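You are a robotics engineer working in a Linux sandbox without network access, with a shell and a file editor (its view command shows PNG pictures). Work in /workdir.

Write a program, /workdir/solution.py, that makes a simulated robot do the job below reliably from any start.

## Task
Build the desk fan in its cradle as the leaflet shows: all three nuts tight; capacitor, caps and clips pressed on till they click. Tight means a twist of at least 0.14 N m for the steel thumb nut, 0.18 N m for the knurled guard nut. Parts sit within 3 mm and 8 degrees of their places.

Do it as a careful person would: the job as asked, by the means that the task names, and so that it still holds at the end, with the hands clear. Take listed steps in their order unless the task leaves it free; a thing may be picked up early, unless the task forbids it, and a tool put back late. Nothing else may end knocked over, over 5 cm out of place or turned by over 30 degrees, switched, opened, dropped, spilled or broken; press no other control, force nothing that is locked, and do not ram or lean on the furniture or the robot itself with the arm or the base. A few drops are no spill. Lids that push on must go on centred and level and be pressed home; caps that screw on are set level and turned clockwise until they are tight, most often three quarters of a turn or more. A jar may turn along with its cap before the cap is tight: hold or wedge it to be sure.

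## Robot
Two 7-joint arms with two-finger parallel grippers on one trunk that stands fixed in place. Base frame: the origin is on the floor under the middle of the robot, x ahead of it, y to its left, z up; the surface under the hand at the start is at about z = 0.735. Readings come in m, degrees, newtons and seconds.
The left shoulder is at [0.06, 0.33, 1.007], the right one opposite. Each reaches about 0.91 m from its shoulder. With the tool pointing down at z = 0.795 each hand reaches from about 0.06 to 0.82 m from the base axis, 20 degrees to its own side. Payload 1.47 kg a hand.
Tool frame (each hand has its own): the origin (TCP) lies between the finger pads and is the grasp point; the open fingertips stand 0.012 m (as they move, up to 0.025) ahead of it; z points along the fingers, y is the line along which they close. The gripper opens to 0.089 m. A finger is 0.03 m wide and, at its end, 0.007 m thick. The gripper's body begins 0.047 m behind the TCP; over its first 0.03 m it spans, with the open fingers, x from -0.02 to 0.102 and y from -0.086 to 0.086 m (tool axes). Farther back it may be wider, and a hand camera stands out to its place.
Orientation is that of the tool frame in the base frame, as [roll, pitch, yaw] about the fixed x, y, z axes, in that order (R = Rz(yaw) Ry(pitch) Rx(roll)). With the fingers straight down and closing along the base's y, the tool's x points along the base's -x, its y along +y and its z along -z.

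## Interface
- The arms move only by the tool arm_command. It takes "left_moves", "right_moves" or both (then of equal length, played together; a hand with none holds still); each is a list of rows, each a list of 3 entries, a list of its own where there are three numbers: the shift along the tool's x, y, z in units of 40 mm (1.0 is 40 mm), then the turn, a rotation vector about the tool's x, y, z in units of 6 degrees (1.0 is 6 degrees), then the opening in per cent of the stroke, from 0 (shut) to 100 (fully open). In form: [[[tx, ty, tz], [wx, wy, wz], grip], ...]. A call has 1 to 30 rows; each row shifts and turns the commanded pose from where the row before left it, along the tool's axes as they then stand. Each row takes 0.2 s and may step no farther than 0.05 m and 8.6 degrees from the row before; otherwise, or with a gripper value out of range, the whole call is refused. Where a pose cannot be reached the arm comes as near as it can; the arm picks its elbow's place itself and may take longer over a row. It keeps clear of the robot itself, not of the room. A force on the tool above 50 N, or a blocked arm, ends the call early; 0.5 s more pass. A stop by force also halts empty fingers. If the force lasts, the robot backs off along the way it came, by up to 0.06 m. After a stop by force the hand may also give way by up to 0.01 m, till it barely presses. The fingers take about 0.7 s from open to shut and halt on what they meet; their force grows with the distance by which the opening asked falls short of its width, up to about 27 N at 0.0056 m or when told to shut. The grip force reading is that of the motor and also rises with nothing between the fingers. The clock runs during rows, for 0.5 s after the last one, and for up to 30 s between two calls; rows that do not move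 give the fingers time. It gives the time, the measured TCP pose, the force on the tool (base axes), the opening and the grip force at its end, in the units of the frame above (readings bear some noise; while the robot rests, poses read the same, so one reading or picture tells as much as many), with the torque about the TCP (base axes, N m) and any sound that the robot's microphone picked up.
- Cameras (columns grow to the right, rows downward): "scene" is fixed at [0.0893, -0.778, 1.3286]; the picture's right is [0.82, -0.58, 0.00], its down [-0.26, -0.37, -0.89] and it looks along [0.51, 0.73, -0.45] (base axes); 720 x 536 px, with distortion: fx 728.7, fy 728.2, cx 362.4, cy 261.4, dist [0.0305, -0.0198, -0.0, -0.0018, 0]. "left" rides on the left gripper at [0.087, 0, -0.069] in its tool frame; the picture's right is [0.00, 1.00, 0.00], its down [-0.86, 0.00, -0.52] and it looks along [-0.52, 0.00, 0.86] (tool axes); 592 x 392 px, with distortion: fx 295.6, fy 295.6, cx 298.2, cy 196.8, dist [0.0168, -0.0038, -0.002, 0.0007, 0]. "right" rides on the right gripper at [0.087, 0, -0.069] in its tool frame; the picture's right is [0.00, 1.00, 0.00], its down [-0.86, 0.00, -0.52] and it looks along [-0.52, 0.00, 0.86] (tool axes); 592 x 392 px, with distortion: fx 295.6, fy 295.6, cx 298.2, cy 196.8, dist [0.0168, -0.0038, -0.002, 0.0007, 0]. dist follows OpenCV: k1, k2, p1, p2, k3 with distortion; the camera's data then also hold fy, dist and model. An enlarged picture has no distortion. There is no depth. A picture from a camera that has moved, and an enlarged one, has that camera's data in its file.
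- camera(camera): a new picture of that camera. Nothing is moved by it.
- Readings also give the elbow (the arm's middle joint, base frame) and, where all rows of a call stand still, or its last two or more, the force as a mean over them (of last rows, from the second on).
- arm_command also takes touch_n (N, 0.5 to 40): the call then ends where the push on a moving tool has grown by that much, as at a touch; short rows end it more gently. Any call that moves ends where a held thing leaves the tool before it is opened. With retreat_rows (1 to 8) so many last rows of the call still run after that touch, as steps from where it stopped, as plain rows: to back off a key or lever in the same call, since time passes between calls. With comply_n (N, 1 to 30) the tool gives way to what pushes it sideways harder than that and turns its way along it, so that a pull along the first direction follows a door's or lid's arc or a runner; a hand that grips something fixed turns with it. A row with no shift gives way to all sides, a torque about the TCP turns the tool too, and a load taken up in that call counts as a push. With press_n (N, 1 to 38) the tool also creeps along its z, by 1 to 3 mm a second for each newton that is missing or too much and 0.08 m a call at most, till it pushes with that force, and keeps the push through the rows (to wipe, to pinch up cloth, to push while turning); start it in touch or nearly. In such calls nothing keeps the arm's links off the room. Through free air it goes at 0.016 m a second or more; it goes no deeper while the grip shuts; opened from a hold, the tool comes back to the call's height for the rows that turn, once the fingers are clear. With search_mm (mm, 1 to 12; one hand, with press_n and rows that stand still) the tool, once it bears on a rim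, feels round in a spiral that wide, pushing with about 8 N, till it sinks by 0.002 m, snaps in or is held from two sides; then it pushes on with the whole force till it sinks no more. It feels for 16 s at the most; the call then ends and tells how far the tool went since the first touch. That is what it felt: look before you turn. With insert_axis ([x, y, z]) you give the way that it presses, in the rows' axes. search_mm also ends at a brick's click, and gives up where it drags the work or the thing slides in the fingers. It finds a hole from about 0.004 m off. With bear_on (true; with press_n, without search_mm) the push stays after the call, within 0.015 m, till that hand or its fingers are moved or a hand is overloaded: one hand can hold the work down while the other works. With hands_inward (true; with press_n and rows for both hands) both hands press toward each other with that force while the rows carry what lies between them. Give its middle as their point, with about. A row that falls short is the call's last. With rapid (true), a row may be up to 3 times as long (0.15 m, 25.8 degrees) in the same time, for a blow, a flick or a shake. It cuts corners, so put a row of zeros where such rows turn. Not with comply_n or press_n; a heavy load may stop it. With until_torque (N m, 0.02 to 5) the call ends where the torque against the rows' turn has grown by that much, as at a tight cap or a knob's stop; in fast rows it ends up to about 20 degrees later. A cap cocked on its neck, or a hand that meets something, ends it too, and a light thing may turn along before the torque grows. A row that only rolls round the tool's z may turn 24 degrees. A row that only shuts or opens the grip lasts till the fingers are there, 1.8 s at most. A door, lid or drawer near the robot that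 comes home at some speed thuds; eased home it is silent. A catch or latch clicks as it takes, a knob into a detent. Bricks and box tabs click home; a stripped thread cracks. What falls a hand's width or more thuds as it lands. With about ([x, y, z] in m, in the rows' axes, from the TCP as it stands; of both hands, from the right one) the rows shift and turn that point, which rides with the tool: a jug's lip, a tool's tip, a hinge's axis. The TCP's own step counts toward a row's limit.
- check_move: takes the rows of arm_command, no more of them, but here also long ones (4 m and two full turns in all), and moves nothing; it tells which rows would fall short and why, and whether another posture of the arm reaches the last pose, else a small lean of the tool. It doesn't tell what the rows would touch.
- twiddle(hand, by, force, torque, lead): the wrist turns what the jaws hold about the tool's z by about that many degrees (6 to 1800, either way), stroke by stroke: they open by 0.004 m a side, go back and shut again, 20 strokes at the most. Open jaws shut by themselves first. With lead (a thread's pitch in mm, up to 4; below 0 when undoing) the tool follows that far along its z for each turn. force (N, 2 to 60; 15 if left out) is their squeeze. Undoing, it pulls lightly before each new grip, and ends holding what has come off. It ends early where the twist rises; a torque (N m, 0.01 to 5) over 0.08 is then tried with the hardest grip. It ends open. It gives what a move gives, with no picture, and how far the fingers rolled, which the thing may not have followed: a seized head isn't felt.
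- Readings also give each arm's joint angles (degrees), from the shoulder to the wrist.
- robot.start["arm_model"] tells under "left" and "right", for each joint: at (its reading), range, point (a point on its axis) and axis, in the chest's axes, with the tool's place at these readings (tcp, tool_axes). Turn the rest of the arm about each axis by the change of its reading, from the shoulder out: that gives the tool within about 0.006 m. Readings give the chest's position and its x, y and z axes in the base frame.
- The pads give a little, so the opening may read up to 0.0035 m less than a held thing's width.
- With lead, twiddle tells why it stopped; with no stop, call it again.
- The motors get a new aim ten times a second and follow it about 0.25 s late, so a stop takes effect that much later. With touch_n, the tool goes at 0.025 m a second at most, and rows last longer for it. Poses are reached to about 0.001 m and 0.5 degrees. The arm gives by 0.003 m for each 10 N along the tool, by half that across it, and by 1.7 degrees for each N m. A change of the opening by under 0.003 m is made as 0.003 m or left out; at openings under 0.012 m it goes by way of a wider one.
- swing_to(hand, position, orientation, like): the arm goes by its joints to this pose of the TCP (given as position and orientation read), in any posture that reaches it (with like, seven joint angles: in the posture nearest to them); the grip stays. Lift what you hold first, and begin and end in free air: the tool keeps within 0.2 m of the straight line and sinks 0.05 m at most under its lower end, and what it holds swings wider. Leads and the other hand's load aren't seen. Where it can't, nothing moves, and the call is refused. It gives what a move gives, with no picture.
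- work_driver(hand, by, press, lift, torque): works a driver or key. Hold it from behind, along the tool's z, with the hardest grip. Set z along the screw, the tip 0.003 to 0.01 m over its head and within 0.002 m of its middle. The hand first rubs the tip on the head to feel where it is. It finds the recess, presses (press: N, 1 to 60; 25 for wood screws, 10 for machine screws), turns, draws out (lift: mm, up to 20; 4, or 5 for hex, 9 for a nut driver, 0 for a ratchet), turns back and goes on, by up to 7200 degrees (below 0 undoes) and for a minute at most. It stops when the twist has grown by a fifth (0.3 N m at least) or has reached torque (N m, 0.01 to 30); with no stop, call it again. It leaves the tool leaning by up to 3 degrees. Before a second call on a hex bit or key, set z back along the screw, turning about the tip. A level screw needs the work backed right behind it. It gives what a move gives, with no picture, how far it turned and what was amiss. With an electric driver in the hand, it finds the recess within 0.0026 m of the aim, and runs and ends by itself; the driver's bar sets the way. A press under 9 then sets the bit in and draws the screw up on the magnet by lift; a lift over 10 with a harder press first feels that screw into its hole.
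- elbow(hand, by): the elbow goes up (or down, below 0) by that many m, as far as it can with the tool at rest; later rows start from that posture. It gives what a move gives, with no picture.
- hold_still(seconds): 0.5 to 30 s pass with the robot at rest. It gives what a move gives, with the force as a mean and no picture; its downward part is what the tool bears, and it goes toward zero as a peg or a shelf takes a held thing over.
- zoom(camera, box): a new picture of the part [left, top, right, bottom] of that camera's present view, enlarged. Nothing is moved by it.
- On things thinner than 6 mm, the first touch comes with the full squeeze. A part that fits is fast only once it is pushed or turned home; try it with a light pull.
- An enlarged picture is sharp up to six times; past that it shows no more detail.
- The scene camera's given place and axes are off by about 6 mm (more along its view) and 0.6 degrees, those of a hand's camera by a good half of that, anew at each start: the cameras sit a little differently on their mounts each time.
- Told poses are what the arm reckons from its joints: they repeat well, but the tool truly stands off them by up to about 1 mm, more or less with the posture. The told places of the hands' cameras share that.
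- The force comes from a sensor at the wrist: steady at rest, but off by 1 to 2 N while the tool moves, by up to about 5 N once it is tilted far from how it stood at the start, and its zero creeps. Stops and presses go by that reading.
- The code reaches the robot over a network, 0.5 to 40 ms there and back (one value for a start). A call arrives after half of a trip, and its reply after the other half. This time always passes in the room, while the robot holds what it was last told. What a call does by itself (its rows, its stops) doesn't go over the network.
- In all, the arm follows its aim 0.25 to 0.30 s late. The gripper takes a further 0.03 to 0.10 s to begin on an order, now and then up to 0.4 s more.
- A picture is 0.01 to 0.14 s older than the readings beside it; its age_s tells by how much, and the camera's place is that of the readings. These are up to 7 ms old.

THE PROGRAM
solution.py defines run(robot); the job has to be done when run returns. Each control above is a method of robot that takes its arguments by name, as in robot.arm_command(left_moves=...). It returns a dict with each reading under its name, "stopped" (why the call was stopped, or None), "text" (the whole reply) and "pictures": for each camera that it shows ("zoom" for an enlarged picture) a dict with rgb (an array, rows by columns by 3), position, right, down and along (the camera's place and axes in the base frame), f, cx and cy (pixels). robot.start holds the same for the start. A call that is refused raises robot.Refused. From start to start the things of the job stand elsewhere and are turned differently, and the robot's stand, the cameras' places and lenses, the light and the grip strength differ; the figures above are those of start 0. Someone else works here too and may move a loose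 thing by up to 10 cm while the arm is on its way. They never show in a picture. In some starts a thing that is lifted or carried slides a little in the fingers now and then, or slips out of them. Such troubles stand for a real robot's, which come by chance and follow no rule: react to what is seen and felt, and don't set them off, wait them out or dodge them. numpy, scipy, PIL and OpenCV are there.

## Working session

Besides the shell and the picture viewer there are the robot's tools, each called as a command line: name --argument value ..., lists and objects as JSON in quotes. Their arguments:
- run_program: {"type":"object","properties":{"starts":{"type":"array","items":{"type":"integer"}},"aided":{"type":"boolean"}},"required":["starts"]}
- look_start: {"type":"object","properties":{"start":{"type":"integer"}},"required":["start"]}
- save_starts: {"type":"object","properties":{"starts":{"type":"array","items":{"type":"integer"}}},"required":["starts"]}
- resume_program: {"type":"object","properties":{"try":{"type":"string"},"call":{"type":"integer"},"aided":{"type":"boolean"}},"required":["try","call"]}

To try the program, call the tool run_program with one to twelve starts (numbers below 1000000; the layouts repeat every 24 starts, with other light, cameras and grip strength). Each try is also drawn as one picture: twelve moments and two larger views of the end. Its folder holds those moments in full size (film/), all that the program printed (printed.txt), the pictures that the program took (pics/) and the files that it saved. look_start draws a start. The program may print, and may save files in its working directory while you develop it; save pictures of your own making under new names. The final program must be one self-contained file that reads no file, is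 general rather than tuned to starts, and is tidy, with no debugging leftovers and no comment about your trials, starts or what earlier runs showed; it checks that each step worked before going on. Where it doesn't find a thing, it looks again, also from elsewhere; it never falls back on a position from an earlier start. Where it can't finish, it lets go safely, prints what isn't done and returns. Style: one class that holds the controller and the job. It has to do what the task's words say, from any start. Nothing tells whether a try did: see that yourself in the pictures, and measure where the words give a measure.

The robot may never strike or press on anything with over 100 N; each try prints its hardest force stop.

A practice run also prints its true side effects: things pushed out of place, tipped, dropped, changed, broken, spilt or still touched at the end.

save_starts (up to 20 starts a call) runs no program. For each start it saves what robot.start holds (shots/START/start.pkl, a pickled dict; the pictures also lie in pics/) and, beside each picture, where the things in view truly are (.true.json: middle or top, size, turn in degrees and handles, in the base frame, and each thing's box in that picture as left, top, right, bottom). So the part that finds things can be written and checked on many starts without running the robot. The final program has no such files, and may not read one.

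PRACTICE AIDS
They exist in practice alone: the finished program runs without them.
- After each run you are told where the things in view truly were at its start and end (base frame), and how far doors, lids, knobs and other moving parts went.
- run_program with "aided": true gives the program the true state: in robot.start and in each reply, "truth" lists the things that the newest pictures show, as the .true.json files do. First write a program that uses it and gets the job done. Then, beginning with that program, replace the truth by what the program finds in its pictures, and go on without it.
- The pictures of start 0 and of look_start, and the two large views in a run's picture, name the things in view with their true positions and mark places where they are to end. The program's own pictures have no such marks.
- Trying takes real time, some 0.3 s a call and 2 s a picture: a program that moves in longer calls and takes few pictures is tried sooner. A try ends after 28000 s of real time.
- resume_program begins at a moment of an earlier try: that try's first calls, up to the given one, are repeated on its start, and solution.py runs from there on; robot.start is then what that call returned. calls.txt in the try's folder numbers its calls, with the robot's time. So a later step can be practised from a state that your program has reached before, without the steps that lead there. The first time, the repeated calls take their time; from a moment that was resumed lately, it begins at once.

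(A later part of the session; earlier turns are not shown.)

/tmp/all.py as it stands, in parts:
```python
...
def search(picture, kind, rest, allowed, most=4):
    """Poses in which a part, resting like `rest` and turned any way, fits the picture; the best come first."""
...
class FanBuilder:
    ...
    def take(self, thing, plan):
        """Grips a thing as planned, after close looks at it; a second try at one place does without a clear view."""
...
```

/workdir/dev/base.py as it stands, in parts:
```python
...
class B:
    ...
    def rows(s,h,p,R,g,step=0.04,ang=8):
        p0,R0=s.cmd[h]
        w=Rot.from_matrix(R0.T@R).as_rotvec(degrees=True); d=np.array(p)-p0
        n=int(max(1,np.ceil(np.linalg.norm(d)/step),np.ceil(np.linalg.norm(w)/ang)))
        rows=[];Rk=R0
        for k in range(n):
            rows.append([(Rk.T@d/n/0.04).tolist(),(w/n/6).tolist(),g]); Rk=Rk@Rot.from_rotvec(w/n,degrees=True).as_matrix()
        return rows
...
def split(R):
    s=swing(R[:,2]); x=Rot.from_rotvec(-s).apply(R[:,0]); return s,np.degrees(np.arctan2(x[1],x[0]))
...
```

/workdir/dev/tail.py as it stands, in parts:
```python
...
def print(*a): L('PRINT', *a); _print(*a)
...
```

```bash
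cd /workdir; cat src/d_parts.py
```

```text
# ---------------------------------------------------------------- the parts

def tube(radius, height, bore, bevel=0.75):
    return solid(lathe([(radius, 0), (radius, height)], bore, bevel))


def cap(radius, shoulder, top_radius, height, bore, *more):
    return solid(lathe([(radius, 0), (radius, shoulder), (top_radius, height)]), hoop(bore, 0), *more)


def cradle_shape():
    studs = [lathe([(5.8, 21.7), (5.8, 41.3), (2.4, 41.3), (2.4, 85.4), (1.4, 87.9)], at=(x, 0)) for x in (-48, 48)]
    screws = [hoop(3.1, 17.1, (x, y)) for x in (-62, 62) for y in (-42, 58)]
    return solid(lathe([(27.7, 16), (27.7, 21.9)]), block(-55.6, 55.6, -7.5, 7.5, 16, 21.7),
                 lathe([(9.5, 21.9), (9.5, 27.3), (8.1, 28.1)]), block(-20.1, 20.1, 38.9, 61.1, 16, 22.5),
                 *studs, *screws, dict(skin=crate(-70, 70, -50, 65, 0, 16), boxes=[(-70, -50, 0, 70, 65, 15.9)]))


def stator_shape():
    body = lathe([(23.7, 0), (25.4, 2), (25.4, 8), (27.9, 8), (27.9, 28), (25.4, 28), (25.4, 34), (23.7, 36)], 20.6)
    ears = [lathe([(8.3, 8), (8.3, 28)], 2.9, 0.8, (x, 0)) for x in (-48, 48)]
    return solid(body, *ears, *both_ways(26, 44, -6.9, 6.9, 8, 28))


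def rotor_shape():
    return solid(lathe([(4, 0), (4, 12), (6, 12), (6, 18), (16.7, 18), (16.7, 20.8), (16.7, 35.5), (16.7, 38.3),
                        (3.9, 38.3), (3.9, 93.3), (3.1, 93.3), (3.1, 118.5), (2, 120)]))


def bell_shape():
    body = lathe([(27.9, 0), (27.9, 5), (12.8, 5), (12.8, 21), (19.6, 21), (19.6, 24), (9, 24), (9, 37.8),
                  (8, 39.3)], 4.2, 0.5)
    ears = [lathe([(8.3, 0), (8.3, 5)], 3.4, 0.6, (x, 0)) for x in (-48, 48)]
    return solid(body, *ears, *both_ways(26, 44, -6.9, 6.9, 0, 5), block(-13.4, 13.4, -6, 6, 24, 26))


def rear_guard_shape():
    pins = [lathe([(2.8, 28.9), (2.8, 42.4), (1.8, 44.4)], at=(x, 0)) for x in (-96, 96)]
    plate = lines(rectangle(-25.1, 25.1, -23.1, 23.1, 2.4) + rectangle(-13.65, 13.65, -9.43, 9.43, 2.4))
    return solid(lathe([(85.4, 17.4), (85.4, 29)], 81.8), plate, *pins, *both_ways(84, 105, -9, 9, 26, 28.9),
                 dict(skin=shell([(10, 0), (25, 0), (50, 4), (74, 11), (83, 19)])))


def front_guard_shape():
    ears = [lathe([(9, 0), (9, 2.7)], 3.5, 0.5, (x, 0)) for x in (-96.2, 96.2)]
    knob = lathe([(23.2, 25.5), (23.2, 28), (13.1, 28), (13.1, 37.2), (12, 38.7)])
    return solid(lathe([(85.9, 0), (85.9, 9)], 82.2), knob, *ears,
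                 dict(skin=shell([(23, 28), (47, 25.5), (74, 18), (84, 9)])))


def propeller_shape():
    outline = np.array([(12, -8.5), (49.5, -28.3), (60, -24.6), (70, -4), (70, 4), (60, 24.6), (49.5, 28.5), (12, 8.5)])
    outline = np.c_[outline, 8.8 - 0.225 * outline[:, 1]]
    inside = np.vstack([(1 - t) * outline[[0, -1]].mean(0) + t * lines(zip(outline, outline[1:]))["points"]
                        for t in np.linspace(0.1, 1, 10)])
    blades = [dict(lines(zip(blade, blade[1:])), skin=inside @ spin.T)
              for spin in (turn(angle * UP) for angle in (0, 120, 240)) for blade in [outline @ spin.T]]
    return solid(lathe([(13.9, 0), (13.9, 18)], 3.1, 0.5), *blades)


STANDING, LYING, UPSIDE_DOWN = (0, 0, 0), (0, 90, 0), (0, 180, 0)


def resting(kind, tipped, level=TABLE):
    """The pose of a part that lies on the bench, or at another level, after a turn."""
    axes = turn(tipped)
    return frame((level - (kind.shape.skin @ axes.T)[:, 2].min()) * UP, axes)


def loose(kind, pose, score):
    """A part that has been seen; it is `ready` once a way from there to its seat is known."""
    return Record(kind=kind, pose=pose, score=score, seated=False, ready=False)


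def distinct(sightings):
    """The best of the sightings at each place, the best first."""
    found = []
    for thing in sorted(sightings, key=lambda thing: -thing.score):
        if all(np.linalg.norm(centre(other) - centre(thing)) > 1.3 * thing.kind.shape.radius for other in found):
            found.append(thing)
    return found


def centre(thing):
    return apply(thing.pose, thing.kind.shape.middle)


def underside(thing):
    return apply(thing.pose, thing.kind.shape.skin)[:, 2].min()


def kind(name, shape, colour, spot, period=0, width=0, band=(0, 0), stem=(), **more):
    """A sort of part, which repeats every `period` degrees round its axis.

    Its colour shows on the circle `spot` (radius, height) and at the heights `stem` on its axis.
    Its edges show with some `clarity`. It is pinched where it is `width` wide, on the `band` of heights, with the
    fingertips at the band's foot and at least `bite` mm of it between the pads.
    """
    spot = MM * (circle(*spot, spacing=8, least=12) if len(spot) == 2 else spot)
    usual = dict(out=0.0, yaws=range(0, 360, 15), tilt=25, count=1, rests=[STANDING], clarity=1.0, bite=4.4)
    return Record(name=name, shape=shape, colour=colour, spot=spot, period=period,
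                  trace=np.vstack([spot, np.outer(stem, MM * UP)]),
                  width=width * MM, band=np.multiply(band, MM), **{**usual, **more})


COLOURS = dict(  # ranges of hue (degrees), saturation and value
    steel=((0, 360), (0, 0.2), (0.3, 1)),
    white=((0, 360), (0, 0.24), (0.55, 1)),
    black=((0, 360), (0, 0.3), (0, 0.58)),
    grey=((0, 360), (0, 0.25), (0.15, 1)),
    red=((340, 372), (0.4, 1), (0.25, 1)),
    orange=((12, 34), (0.28, 1), (0.3, 1)),
    bronze=((20, 54), (0.31, 1), (0.15, 1)),
    wood=((22, 48), (0.2, 0.65), (0.4, 1)),
    yellow=((43, 66), (0.45, 1), (0.35, 1)),
    green=((95, 150), (0.3, 1), (0.2, 1)),
    blue=((185, 220), (0.22, 1), (0.4, 1)))

CRADLE = kind("cradle", cradle_shape(), "steel", (19, 21.9), 360)
STAND = kind("wooden stand", tube(22, 16, 4.3, 0), "wood", (14, 16))
BUSH = kind("bronze bush", tube(7, 12, 4.3), "bronze", (5.8, 11.5), 0, 14, (7.3, 12))
RING = kind("oil wick ring", tube(17, 8, 10.9, 0), "yellow", (14, 7), 0, 34, (1.5, 8))
STATOR = kind("stator", stator_shape(), "orange", (23, 35), 180, 55.8, (11, 28))
ROTOR = kind("rotor", rotor_shape(), "grey", (9, 29), 0, 7.6, (66, 92), stem=range(45, 116, 5),
             tilt=61, rests=[STANDING, LYING], clarity=0.65, bite=12)
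COLLAR = kind("thrust collar", tube(9, 10, 4.25), "red", (7, 9), 0, 18, (1.5, 10))
SLEEVE = kind("spacer sleeve", tube(6.3, 12, 3), "black", (4.5, 9), 0, 12.6, (2, 12), count=2)
BELL = kind("end bell", bell_shape(), "steel", (16.5, 23), 180, 18, (27.5, 38), clarity=0.85)
NUT = kind("thumb nut", solid(lathe([(6, 0), (6, 3), (9.8, 3), (9.8, 12)], 2.9, 0.75)), "steel", (6.7, 11), 0,
           20, (2, 12), tilt=12, count=2)
CAPACITOR = kind("capacitor", solid(block(-17, 17, -8, 8, 0, 26)), "black", crate(-12, 12, -4, 4, 5, 21, 9),
                 180, 34, (10, 26), yaws=(90, 270), rests=[(90, 0, 0), STANDING])
REAR_GUARD = kind("rear guard", rear_guard_shape(), "white", (19.5, 2), 180, 5, (21, 29), out=83 * MM,
                  clarity=1.2)
GUARD_NUT = kind("guard nut", tube(17.7, 11, 9.4), "white", (13.5, 10), 0, 36, (2, 11), tilt=12, clarity=0.9)
PROPELLER = kind("propeller", propeller_shape(), "blue", (9, 16), 120, 28, (12.8, 18), bite=3.5)
SPINNER = kind("spinner cap", cap(11, 12.5, 9, 14.7, 3.2), "orange", (6, 10), 0, 22, (3, 12.5))
FRONT_GUARD = kind("front guard", front_guard_shape(), "white", (17, 27), 180, 26.2, (29.5, 37.5), clarity=1.1)
CLIP = kind("guard clip", cap(7.1, 13.4, 5.5, 15.8, 3), "green", (4, 11), 0, 14.2, (4, 13.4), count=2, clarity=0.8)
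BADGE = kind("badge cap", cap(19, 12, 17, 14, 13.3, hoop(11, 14.3)), "blue", (15.5, 12), 0, 38, (2.5, 12))
LOOSE = [REAR_GUARD, FRONT_GUARD, PROPELLER, STATOR, BELL, STAND, BADGE, GUARD_NUT, RING, SPINNER, COLLAR, CLIP,
         ROTOR, BUSH, NUT, CAPACITOR, SLEEVE]


def step(kind, seat, entry, yaw=0, host=CRADLE, release=None, finish=None):
    """One part's place in the cradle. Its base meets its peg or hole on `host` at the height `entry`."""
    return Record(kind=kind, seat=upright(np.multiply(seat, MM), yaw), entry=entry * MM, host=host,
                  release=(release or seat[2]) * MM, finish=finish)


JOB = [
    step(BUSH, (0, 0, 21.5), 28),
    step(RING, (0, 0, 21.5), 34),
    step(STATOR, (0, 0, 32.3), 80),
    step(ROTOR, (0, 0, 21.5), 69),
    step(COLLAR, (0, 0, 60), 142, host=ROTOR, release=73),
    step(SLEEVE, (48, 0, 60.3), 88),
    step(SLEEVE, (-48, 0, 60.3), 88),
    step(BELL, (0, 0, 72.3), 142, host=ROTOR),
    step(NUT, (48, 0, 77.3), 88, release=81, finish=0.14),
    step(NUT, (-48, 0, 77.3), 88, release=81, finish=0.14),
    step(CAPACITOR, (0, 50, 16), 23, release=16.7, finish="click"),
    step(REAR_GUARD, (0, 0, 96), 142),
    step(GUARD_NUT, (0, 0, 98.5), 142, release=105, finish=0.18),
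    step(PROPELLER, (0, 0, 113), 142, yaw=180, host=ROTOR),
    step(SPINNER, (0, 0, 133), 142, host=PROPELLER, release=134, finish="click"),
    step(FRONT_GUARD, (0, 0, 125.3), 150, host=REAR_GUARD),
    step(CLIP, (96, 0, 129.7), 141, host=REAR_GUARD, release=130.5, finish="click"),
    step(CLIP, (-96, 0, 129.7), 141, host=REAR_GUARD, release=130.5, finish="click"),
    step(BADGE, (0, 0, 154.7), 164, host=FRONT_GUARD, release=156, finish="click"),
]

BOARD = np.array([-70, -50, 0, 70, 65, 16]) * MM

# Room kept free of the hands, in the cradle's frame: the leaflet behind it and the neighbours' things at both sides.
LEAFLET = crate(-235, 225, 0, 0, 0, 290, 10) @ turn([18, 0, 0]).T + [0, -209, 0]
NEIGHBOURS = [(-620, -425, -220, -5, 0, 140), (-620, -440, -5, 150, 0, 40), (412, 640, -20, 210, 0, 30)]
KEEP_OUT = MM * np.vstack([LEAFLET] + [crate(*box, 10) for box in NEIGHBOURS])


def fouls(kind, grip, width, opening):
    """Whether the hand would meet the part elsewhere than with its pads."""
    skin = apply(inverse(grip), kind.shape.skin)
    return (box_distance(hand_boxes(min(opening, width + 2.5 * MM)), skin).min() == 0
            or box_distance(hand_boxes(opening), skin).min() < 0.3 * MM
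            or box_distance(hand_boxes(width)[10:], skin).min() < 3 * MM)


def overhung(kind, pose, cloud):
    """Whether something stands over a part on the bench or the board, so that it cannot be lifted straight up."""
    skin = apply(pose, kind.shape.skin)
    above = cloud[(cloud[:, 2] > skin[:, 2].max() + 0.01) & (skin[:, 2].min() < TABLE + 0.02)]
    return np.any(cKDTree(skin[:, :2]).query(above[:, :2], distance_upper_bound=3 * MM)[0] < 1)


def upended(kind):
    """The half turn that puts a part upside down in its own place."""
    return turned(np.eye(4), UPSIDE_DOWN, kind.shape.middle)


def among(thing, *things):
    return any(thing is other for other in things)


def without(things, *gone):
    return [thing for thing in things if not among(thing, *gone)]


def reversible(kind):
    """Whether a part looks the same upside down."""
    return among(kind, BUSH, RING, STATOR, COLLAR, SLEEVE, CAPACITOR, GUARD_NUT)


def broad(kind):
    """Whether a part is a guard or the propeller, which show far from their middles and never rest on edge."""
    return kind.shape.radius > 0.065


def tumbles(kind):
    """The ways in which a part may rest on the bench after a fall."""
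    if among(kind, NUT, SPINNER, CLIP, BADGE):
        return [STANDING, LYING, UPSIDE_DOWN]
    if among(kind, BUSH, COLLAR, SLEEVE, GUARD_NUT):
        return [STANDING, LYING]
    return kind.rests + [LYING] * (kind is CAPACITOR)


def attitudes(kind):
    """Turns that cover the ways in which a part may lie on other things."""
    pace = 30 if kind.shape.radius < 0.025 else 15
    most = 45 if broad(kind) else 90 if reversible(kind) or kind is ROTOR else 180
    return [turn(tilt * heading(side)) @ turn(yaw * UP) for tilt in range(0, most + 1, pace)
            for side in np.linspace(0, 360, int(1 + 359 * np.sin(np.radians(tilt)) / pace), endpoint=False)
            for yaw in range(0, kind.period or 1, 30)]


def slides(kind):
    """How a part may slide in the fingers: along the tool's x and z (mm), round its y and round the part's own axis."""
    depths = np.arange(-5, max(np.ptp(kind.band) / MM, 5) + 1, 5)
    return [*product((0, -4, 4), depths, (0, -10, 10), [0]),
            *product([0], (0, 12), range(-65, 66, 6) if among(kind, ROTOR, BELL, STATOR) else [], [0]),
            *product([0], (0, 5), [0], twists(kind)[1:])]


def twists(kind):
    """Turns round its own axis that would show on a part; none comes first."""
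    return sorted(range(-35, 36, 7), key=abs) if kind.period else [0]


def holds(kind, final, tipped):
    """Where a part can be pinched: each hold's frame in the part, width, band of heights, tilts and cost.

    Only the first does for the final place. A part that is `tipped` over may be taken from its base or by its ends.
    """
    tilts = [tilt for tilt in (*range(-108, 109, 12), -102, 102) if not final or abs(tilt) <= kind.tilt]
    across, height = 2 * kind.shape.skin[:, 0].max(), 2 * kind.shape.middle[2]
    found = [(np.eye(4), kind.width, kind.band, tilts, 0)]
    if final:
        return found
    if kind is ROTOR:
        return found + [(frame(0.028 * UP, turn(rest)), across, (-0.01, 0.01), tilts, -3)
                        for rest in (STANDING, UPSIDE_DOWN)]
    if kind is CAPACITOR:
        found.append((spun(90), 16 * MM, kind.band, tilts, 2))
    if tipped and kind is STATOR:
        found.append((frame(0.031 * UP), 50.8 * MM, (-3 * MM, 3 * MM), tilts, 0))
    if tipped:
        found += [(upended(kind) @ place, *rest) for place, *rest in found]
    if tipped and kind is BELL:
        found.append((frame(0.0225 * UP), 39.2 * MM, (-1.5 * MM, 1.5 * MM), tilts, -8))
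    if tipped and LYING in tumbles(kind):
        found += [(frame(kind.shape.middle, turn([side, 0, 0])), height, (2 * MM - across / 2, across / 2),
                   tilts if kind.period else [0], 3) for side in (-90, 90)]
    return found


def pinches(kind, final, tipped):
    """Ways to pinch a part, the soundest first. Each has tool poses in the part's frame, one for each side."""
    ways, spins = [], np.array([spun(yaw) for yaw in kind.yaws])
    for place, width, (low, high), tilts, usual in holds(kind, final, tipped):
        floors = {low} if final or low > 0.011 else {low, low + 3 * MM, 1.5 * MM, -4 * MM, -9 * MM}
        for tilt, offset, floor, out in product(tilts, (0, -4, 4, -8, 8, -12, 12), floors, {kind.out, -kind.out}):
            axes, tip = tool_axes(0, tilt), tip_reach(width)
            grip = frame((offset * MM, out, floor + PAD * abs(axes[2, 0])) - tip * axes[:, 2], axes)
            line = apply(inverse(grip), np.outer(np.arange(max(floor, min(low, 0)), high, 0.5 * MM), UP))
            line = line[(np.abs(line[:, 0]) < PAD - 3.5 * MM + 2 * MM * (not final)) & (line[:, 2] < tip)]
            contact = len(line) / 2
            if contact >= kind.bite * (1 if final else 0.65):
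                cost = usual + abs(tilt) / 12 + abs(offset) / 6 + (floor != low)
                cost += 12 / contact + 6 * (contact < kind.bite) + 4 * (line[:, 2].min() > tip - 2.5 * MM)
                ways.append(Record(cost=cost, tilt=tilt, offset=offset, floor=floor, width=width,
                                   grips=spins @ place @ grip))
    return sorted(ways, key=lambda way: way.cost)
```

```bash
cd /workdir; cat > dev/clk.py <<'E'
import re,glob,sys,numpy as np
for r in sorted(sum([glob.glob(f'runs/{a}_start*') for a in sys.argv[1:]],[])):
    step=None; rows=[]; take=None; out=[]
    for l in open(r+'/log.txt'):
        m=re.match(r' take (.*?) \[.*?\] \((.*)\)',l)
        if m: take=(m[1],m[2].split(',')[0][1],m[2].split(',')[2]); rows=[]
        m=re.search(r"arm_c . 5 \{'press_n': (\d+)\} t \S+ \[(.*?)\] F \[(.*?)\].*?az (\S+)(.*)",l)
        if m:
            F=np.array(eval(m[3])); p=[float(x) for x in m[2].split()]
            rows.append((int(m[1]),np.hypot(*F[:2])/max(F[2],1), 'heard' in m[5]))
            if 'heard' in m[5] or m[1]=='32': out.append(f"{take[0][:5]}{take[1]} t{take[2].strip()} x{p[0]:.0f} {rows[-1][0]}{'' if rows[-1][2] else 'FAIL'} r{rows[0][1]:.2f}")
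    print(r[5:],' | '.join(out))
E
python3 dev/clk.py 031 032 033
```

```text
031_start50 
031_start57 capacr t12 x534 20 r0.21 | spinnl t0 x591 10 r0.66 | guardl t-12 x599 20 r0.82 | guardl t0 x581 20 r0.26 | badger t0 x591 15 r0.45
031_start61 capacr t12 x536 26 r0.24 | spinnl t24 x593 10 r0.13 | guardr t0 x591 15 r0.18 | guardr t0 x590 15 r0.17 | badger t12 x593 15 r0.23
031_start62 capacl t12 x534 20 r0.40 | spinnl t0 x591 15 r0.42 | guardl t24 x590 20 r0.44 | guardr t-12 x589 20 r0.24 | badger t12 x589 15 r0.45
031_start63 capacr t12 x586 20 r0.35 | spinnl t0 x640 10 r0.19 | guardl t-12 x642 15 r0.06 | guardr t-12 x641 20 r0.23 | badgel t-24 x636 15 r0.26
031_start65 capacl t12 x527 32FAIL r0.34 | capacl t12 x534 26 r0.55 | spinnl t0 x592 15 r0.56 | guardl t24 x589 20 r0.49 | guardl t0 x590 26 r0.53 | badger t0 x590 10 r0.81
031_start66 capacr t12 x536 20 r0.26 | spinnl t-12 x586 15 r0.21 | guardl t-24 x592 20 r0.48 | guardr t0 x590 20 r0.53 | badgel t0 x591 15 r0.24
031_start67 capacl t12 x535 20 r0.30 | spinnl t0 x590 15 r0.47 | guardl t0 x591 20 r0.13 | guardl t-24 x590 20 r0.59 | badger t0 x592 15 r0.52
032_start50 capacl t12 x585 15 r0.44 | spinnl t0 x639 10 r0.38 | guardl t0 x641 20 r0.46 | guardr t-12 x640 20 r0.52 | badgel t12 x639 10 r0.24
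032_start52 capacl t12 x534 20 r0.22 | spinnl t24 x594 10 r0.36 | guardl t0 x591 20 r0.53 | guardl t0 x590 20 r0.47 | badger t0 x591 15 r0.48
032_start68 capacl t12 x534 20 r0.11 | spinnl t24 x592 10 r0.05 | guardl t0 x590 20 r0.44 | guardl t0 x590 20 r0.17 | badgel t-12 x586 15 r0.21
032_start69 capacr t12 x587 26 r0.52 | spinnr t0 x639 15 r0.19 | guardl t24 x641 20 r0.24 | guardr t0 x641 20 r0.32 | badgel t-12 x637 15 r0.29
032_start70 capacl t12 x535 20 r0.25 | spinnl t0 x590 10 r0.34 | guardl t-12 x592 20 r0.59 | guardr t0 x590 20 r0.66 | badgel t0 x594 15 r0.25
032_start71 capacr t12 x534 15 r0.49 | spinnr t0 x589 10 r0.77 | guardl t0 x591 20 r0.34 | guardr t0 x590 20 r0.66 | badger t12 x593 10 r0.35
032_start72 
032_start73 capacr t12 x535 20 r0.40 | spinnl t0 x589 10 r0.31 | guardr t-24 x590 20 r0.46 | guardr t0 x590 20 r0.27
033_start72 capacl t12 x585 20 r0.43 | spinnl t0 x645 15 r0.45 | guardl t0 x640 20 r0.49 | guardr t-12 x641 20 r0.72 | badgel t12 x640 15 r0.46
033_start74 
033_start75 capacl t12 x585 26 r0.51 | spinnl t12 x643 15 r0.35 | guardl t0 x640 20 r0.48 | guardr t-12 x640 20 r0.58 | badger t24 x636 15 r0.59
033_start76 capacl t12 x535 20 r0.21 | spinnl t24 x594 10 r0.35 | guardl t0 x590 20 r0.61 | guardl t0 x590 20 r0.35 | badger t0 x590 15 r0.36
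033_start77 capacl t12 x535 20 r0.37 | spinnl t24 x593 10 r0.24 | guardr t0 x598 20 r0.32 | guardr t24 x583 20 r0.44 | badger t0 x590 15 r0.43
033_start79 capacr t12 x586 20 r0.54 | spinnr t0 x640 10 r0.30 | guardr t0 x642 20 r0.34 | guardr t0 x640 20 r0.42 | badger t0 x642 32FAIL r0.52 | badger t0 x642 15 r0.36
033_start80 capacl t12 x635 20 r0.18 | spinnl t0 x690 10 r0.47 | guardl t0 x691 20 r0.55 | guardr t-12 x690 20 r0.51 | badger t-12 x686 10 r0.47
033_start81 capacr t12 x535 20 r0.38 | spinnl t0 x590 10 r0.46 | guardl t-12 x591 20 r0.33 | guardl t0 x591 32FAIL r0.45 | guardr t0 x590 20 r0.55
```

```bash
cd /workdir; grep -n -E "hunt|RETRIEVE|PRINT|STEP| take " runs/033_start77/log.txt | head -50 | cut -c1-200; cat dev/lib.py; sed -n 1,298p src/e_vision.py | grep -n "^def "
```

```text
55:STEP 0 bronze bush clock 170.50 real 331
57: take oil wick ring [667.6 -81.4 739. ] ('right', 16.7, -12, 8, 1.5, 'open', 44, 'az', -15, 45)
62:  fit5 take oil wick ring sup 0.63 col 1.00 d [-1.2 -0.6  0.1] [ 0.  0. -0.] at [-25.5 -76.7   0.1] slant 0.00
65:  fit6 take oil wick ring sup 0.54 col 1.00 d [-0.3  0.   0.1] [ 0.  0. -0.] at [-25.5 -76.4   0.2] slant 0.00
78: take rotor [730.5 -90.7 751.8] ('right', 5.9, -96, 0, -10.0, 'open', 43, 'az', 2, 0)
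82:  fit10 take rotor sup 0.04 col 0.00 d [ 5.8 -4.6  0.1] [ 0. -0. -0.] at [-41.4 -86.6  16.8] slant 90.00
85:PRINT Setback: the fingers did not get down to the rotor.
96:  hunt1 rotor 5 10s 
100:  hunt2 rotor 1 3s 
115:  hunt3 rotor 5 21s 0.46 [ -75. -141.   17.] s90
116:  RETRIEVE rotor (array([ -75., -141.,   17.]), 90, 0.46) TRUE {}
118: take rotor [ 730.7 -131.1  752.3] ('right', 5.9, -96, 0, -10.0, 'open', 43, 'az', 6, 0)
120:  fit11 take rotor sup 0.29 col 0.79 d [0.2 0.2 0.1] [ 0. -0. -0.] at [-80.5 -81.1  17.4] slant 90.00
123:  fit12 take rotor sup 0.29 col 0.71 d [0.4 0.3 0.2] [-0.  0. -0.] at [-80.2 -81.4  17.5] slant 90.00
136: take capacitor [505.3 125.8 742.9] ('right', 11.4, -60, -4, 1.5, 'open', 44, 'az', -78, 0)
138:  fit16 take capacitor sup 0.66 col 0.96 d [-2.6  0.8 -0.1] [-0. -0. -1.] at [197.3  87.4   7.9] slant 90.00
141:  fit17 take capacitor sup 0.65 col 1.00 d [-0.2  0.7  0.5] [ 0.  0. -0.] at [197.9  87.6   8.4] slant 90.00
153: take badge cap [ 610.6 -170.4  741.9] ('right', 1.4, 0, 0, 2.5, 'open', 48, 'az', 60, 15)
158:  fit21 take badge cap sup 0.54 col 1.00 d [ 0.3 -0.9  0.4] [-0.  0.  0.] at [-114.4  -20.4    0.3] slant 0.00
161:  fit22 take badge cap sup 0.56 col 0.46 d [-0.   0.1  0.7] [-0.  0.  0.] at [-114.2  -20.4    1. ] slant 0.00
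172: take bronze bush [512.6 -80.7 741. ] ('right', 6.0, 0, -8, 7.3, 'open', 24, 'az', 0, 46)
177:  fit26 take bronze bush sup 0.61 col 1.00 d [-0.6  0.7 -0. ] [-0. -0.  0.] at [-22.1  77.6  -0. ] slant 0.00
180:  fit27 take bronze bush sup 0.60 col 1.00 d [-0.2  0.1  0. ] [ 0.  0. -0.] at [-22.1  77.9  -0. ] slant 0.00
185:PRINT Setback: the bronze bush has slipped out of the fingers.
196:  hunt4 bronze bush 5 9s 0.26 [ 0. -1. 25.] s1; 0.23 [ 64. -37.  23.] s90; 0.22 [64.  4. 23.] s90
207:  hunt5 bronze bush 5 4s 0.06 [-212.  349.    7.] s90; 0.00 [-226.  361.   10.] s60
212:PRINT Setback: the right hand did not get where it was sent.
234:  hunt6 bronze bush 16 4s 0.30 [ 0. -1. 26.] s2; 0.27 [76.  8. 23.] s90; 0.27 [ 386. -203.    7.] s90
243:  hunt7 bronze bush 5 3s 0.27 [-10.  33.  23.] s90; 0.22 [ 0.  0. 26.] s9; -0.23 [-6. 28. 12.] s36
253:  hunt8 bronze bush 5 2s 0.13 [76. 34. 23.] s90; 0.12 [65. 42. 23.] s90; 0.11 [65. 28. 23.] s90
268:  hunt9 bronze bush 5 3s 0.18 [ 386. -215.    7.] s90; -0.10 [ 386. -205.   -3.] s88
288:  hunt10 bronze bush 16 7s 0.34 [-64.  -1.  23.] s90; 0.30 [-388.   49.    7.] s90; 0.30 [-388.   21.    7.] s90
297:  hunt11 bronze bush 5 4s 0.15 [-61.  -1.  23.] s90; 0.15 [-74.  -7.  24.] s90; 0.04 [-63. -12.  19.] s82
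307:  hunt12 bronze bush 5 2s 0.11 [-393.   59.    7.] s90; 0.09 [-379.   53.    7.] s90
313:  hunt13 bronze bush 5 2s 0.11 [-393.   17.    7.] s90; 0.10 [-379.   16.    7.] s90; 0.01 [-390.    8.    1.] s49
314:  RETRIEVE bronze bush None TRUE {}
315:PRINT Setback: the bronze bush was not found.
337:  hunt14 bronze bush 16 5s 0.30 [ 0. -1. 27.] s2; 0.27 [76.  8. 23.] s90; 0.26 [ 388. -114.    7.] s90
346:  hunt15 bronze bush 5 5s 0.60 [-11.  33.  25.] s36; 0.23 [ 1.  0. 26.] s9
347:  RETRIEVE bronze bush (array([-11.,  33.,  25.]), 36, 0.6) TRUE {}
349: take bronze bush [556.5 -68.2 760. ] ('left', 9.3, -36, 4, 1.5, 'open', 24, 'az', 4, 0)
355:  fit29 take bronze bush sup 0.57 col 1.00 d [-0.7  0.8 -0. ] [-0. -0.  0.] at [-9.9 37.3 20.1] slant 36.07
358:  fit30 take bronze bush sup 0.59 col 1.00 d [-0.2  0.1 -0. ] [-0. -0.  0.] at [-9.8 37.5 20.1] slant 36.07
369: take bronze bush [530.9 279.8 740.9] ('left', 4.8, 0, 0, 7.3, 'open', 24, 'az', 0, -29)
371:  fit34 take bronze bush sup 0.58 col 1.00 d [-0.1  0.3 -0.1] [-0. -0.  0.] at [337.8  55.5  -0.2] slant 0.00
374:  fit35 take bronze bush sup 0.62 col 1.00 d [-0.8  0.1 -0.1] [ 0. -0. -0.] at [337.9  56.3  -0.2] slant 0.00
391:STEP 1 oil wick ring clock 945.20 real 1345
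392: take oil wick ring [389.9  80.  739.1] ('left', 4.2, 0, 0, 1.5, 'open', 44, 'az', -30, -44)
396:  fit40 take oil wick ring sup 0.55 col 1.00 d [-0.1  1.  -0.1] [ 0.  0. -0.] at [140.  198.3  -0. ] slant 0.00
399:  fit41 take oil wick ring sup 0.48 col 1.00 d [-0.6  0.4  0.1] [ 0.  0. -0.] at [140.4 198.9   0.1] slant 0.00
import glob,pickle,json,sys,time
open('/tmp/all.py','w').write(_src:=''.join(open(f).read() for f in sorted(glob.glob('/workdir/src/*.py')))); exec(compile(_src,'/tmp/all.py','exec'))
np.set_printoptions(precision=2,suppress=True,linewidth=170)
NAMES={'bronze bush':BUSH,'oil wick ring':RING,'motor stator':STATOR,'motor rotor':ROTOR,'thrust collar':COLLAR,'spacer sleeve':SLEEVE,'motor end bell':BELL,'rear fan guard':REAR_GUARD,'fan propeller':PROPELLER,'front fan guard':FRONT_GUARD,'steel thumb nut':NUT,'motor capacitor':CAPACITOR,'knurled guard nut':GUARD_NUT,'spinner cap':SPINNER}
def truth(s):
    T={}
    for f in glob.glob(f'/workdir/shots/{s%24}/pics/*.true.json'):
        for t in json.load(open(f))['things']: T[(t['name'],tuple(t['centre']))]=t
    return list(T.values())
def survey(s): return [develop(p,p['hand'],p['tool'],STROKE) for p in pickle.load(open(f'/workdir/runs/008_start{s}/survey.pkl','rb'))]
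def draw(p,items,name,k=1):
    im=cv2.resize(p.rgb[:,:,::-1].astype('u1'),None,fx=k,fy=k,interpolation=cv2.INTER_CUBIC)
    for shape,pose in items:
        for u in outline(p,shape,pose)[1]: cv2.circle(im,tuple(int(((a+.5)*k-.5)*16) for a in u),12,(255,0,255),-1,cv2.LINE_AA,4)
    cv2.imwrite(name,im)
def old(f):
    d=pickle.load(open(f[:-4]+'.pkl','rb')); d['rgb']=cv2.imread(f)[:,:,::-1]; h=f[-6]
    p=develop(d,h,frame(*d['tool']),d['width']); c={'l':[0.02,-1.13,-3.76,.24,.18,.17],'r':[-4.0,1.68,-2.71,-.37,.06,.14]}[h]
    p.pose=p.told@frame(np.array(c[:3])*MM,turn(c[3:])); return p
def olds(*pats): return [old(f) for p in pats for f in sorted(glob.glob(f'/workdir/runs/006_start1/{p}.png'))]
def climb(P,build,x,steps=(2,1,.5,.25),fix=()):
    """coordinate search on edge support; build(x)->(shape,pose)"""
    def sc(x,s):
        sh,T=build(Record(**x)); w=[]
        for p in P:
            _,u,n=outline(p,sh,T)
            if len(u)>3: w.append(nearest_edges(p,u,n,max(1,s*0.6*scale(p,T[:3,3])))[1])
        return np.concatenate(w).mean()
    for s in steps:
        b=sc(x,s)
        for it in range(6):
            moved=False
            for k in x:
                if k in fix: continue
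                for d in (s,-s):
                    y={**x,k:x[k]+d}; v=sc(y,s)
                    if v>b+1e-4: x,b,moved=y,v,True; break
            if not moved: break
    print(round(b,2),', '.join(f'{k}={v:.1f}' for k,v in x.items())); return x
def crop(p,k,T,name,z=3):
    draw(p,[(k.shape,T)],'/tmp/t.png',z); im=cv2.imread('/tmp/t.png'); u=(project(p,apply(T,k.shape.middle))*z).astype(int)
    im=cv2.copyMakeBorder(im,400,400,400,400,0); cv2.imwrite(name,im[u[1]+175:u[1]+625,u[0]+175:u[0]+625])
KINDS={k.name:k for k in LOOSE+[CRADLE]}
def fake(s,upto=None):
    b=FanBuilder(Record(start=pickle.load(open(f'/workdir/shots/{s}/start.pkl','rb'))))
    b.things=[Record(kind=KINDS[n],pose=T,seated=n=='cradle',ready=False,score=.5) for n,T in pickle.load(open(f'/workdir/dev/things{s}.pkl','rb'))]; b.cradle=b.things[0]; return b
class U(pickle.Unpickler):
    def persistent_load(s,n): return KINDS[n]
def loadfit(run,n):
    d=Record(**U(open((glob.glob(f'/workdir/runs/{run}/f{n:03d}.pkl')+glob.glob(f'/workdir/runs/{run}*/f{n:03d}.pkl'))[0],'rb')).load()); p=d.pic=Record(**d.pic)
    p.rgb=p.rgb.astype('f4'); p.tone=cv2.GaussianBlur(16*np.sqrt(p.rgb+4),(0,0),1.0); p.slopes=None; p.masks={}; return d
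def ck(run,n):
    b=FanBuilder.__new__(FanBuilder); b.twist=0.; b.camera=dict.fromkeys(HANDS,CAMERA); b.barred=[]; b.way_out=None; b.secured=None; b.tried={h:[] for h in HANDS}; b.__dict__.update(U(open((glob.glob(f'/workdir/runs/{run}/ck_{n}.pkl')+glob.glob(f'/workdir/runs/{run}*/ck_{n}.pkl'))[0],'rb')).load()); return b
def loadsurvey(run,n):
    d=U(open(f'/workdir/runs/{run}/survey{n}.pkl','rb')).load(); P=[]
    for q in d['pics']:
        p=Record(**q); p.rgb=p.rgb.astype('f4'); p.tone=cv2.GaussianBlur(16*np.sqrt(p.rgb+4),(0,0),1.0); p.slopes=None; p.masks={}; P.append(p)
    return d['things'],P
def ortho(P,cr,name,k=1.0):
    xs=np.arange(-700,700,1/k); ys=np.arange(-380,420,1/k)
    g=np.stack(np.meshgrid(xs,ys),-1); g=np.concatenate([g*[-1,1],np.zeros(g.shape[:2]+(1,))],-1)*MM
    W=apply(cr,g); im=np.zeros(g.shape,'f4'); best=np.full(g.shape[:2],1e9)
    for p in P:
        u=project(p,W); ok=np.all((u>2)&(u<p.size-3),-1); d=np.linalg.norm(W-p.pose[:3,3],axis=-1); m=ok&(d<best)
        im[m]=sample(p.rgb,u)[m]; best[m]=d[m]
    im=im[:,:,::-1].astype('u1').copy()
    for x0,x1,y0,y1,_,_ in NEIGHBOURS: cv2.rectangle(im,(int((700-x0)*k),int((y0+380)*k)),(int((700-x1)*k),int((y1+380)*k)),(0,0,255),1)
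    for x in range(-600,700,100): cv2.putText(im,str(x),(int((700-x)*k)-10,12),0,.4,(0,255,255))
    for y in range(-300,420,100): cv2.putText(im,str(y),(0,int((y+380)*k)),0,.4,(0,255,255))
    cv2.imwrite(name,im)
def repic(q):
    p=Record(**q); p.rgb=p.rgb.astype('f4'); p.tone=cv2.GaussianBlur(16*np.sqrt(p.rgb+4),(0,0),1.0); p.slopes=None; p.masks={}; return p
def loadhunt(run,n):
    d=Record(**U(open(f'/workdir/runs/{run}/hunt{n}.pkl','rb')).load()); d.pics=[repic(q) for q in d.pics]
    b=ck(run+'/',0); b.things=d.things; b.cradle=d.things[0]; d.b=b; return d
def rel(b,p): return (apply(inverse(b.cradle.pose),p)*1000).round()
8:def camera_pose(shot):
12:def white_balance(shot):
19:def develop(shot, hand, tool, width, gains):
27:def project(picture, points):
32:def unproject(picture, pixel, height):
38:def scale(picture, point):
43:def in_view(picture, points, others=(), border=3):
53:def outline(picture, shape, pose, others=(), clip=True, thin=1):
66:def sample(image, pixels):
71:def nearest_edges(picture, pixels, normals, spread):
84:def edge_equations(picture, shape, pose, spread, others, pivot):
100:def fit(pictures, shape, pose, freedom, reach=3.0, others=(), axes=np.eye(3), pivot=None, mount_freedom=None):
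124:def best_fit(pictures, shape, poses, *limits, **options):
130:def colour_mask(picture, colour):
142:def colour_share(pictures, kind, pose, others=()):
152:def slope_maps(picture):
163:def foreground(picture, window):
173:def colour_patches(picture, kind, rest):
193:def edge_scores(picture, maps, shape, pose, anchor, patch):
202:def best_match(picture, kind, rest, patch, yaws):
214:def best_seeds(pictures, kind, seeds, offsets, slack):
231:def search(picture, kind, rest, allowed, most=4):
244:def likeness(picture, kind, pose, others):
251:def agreement(pictures, thing, others):
259:def colour_votes(pictures, kind, points, known):
278:def pixel_index(picture, points):
282:def merit(pictures, kind, pose, support, others):
288:def lettering(pictures, pose, others):
```

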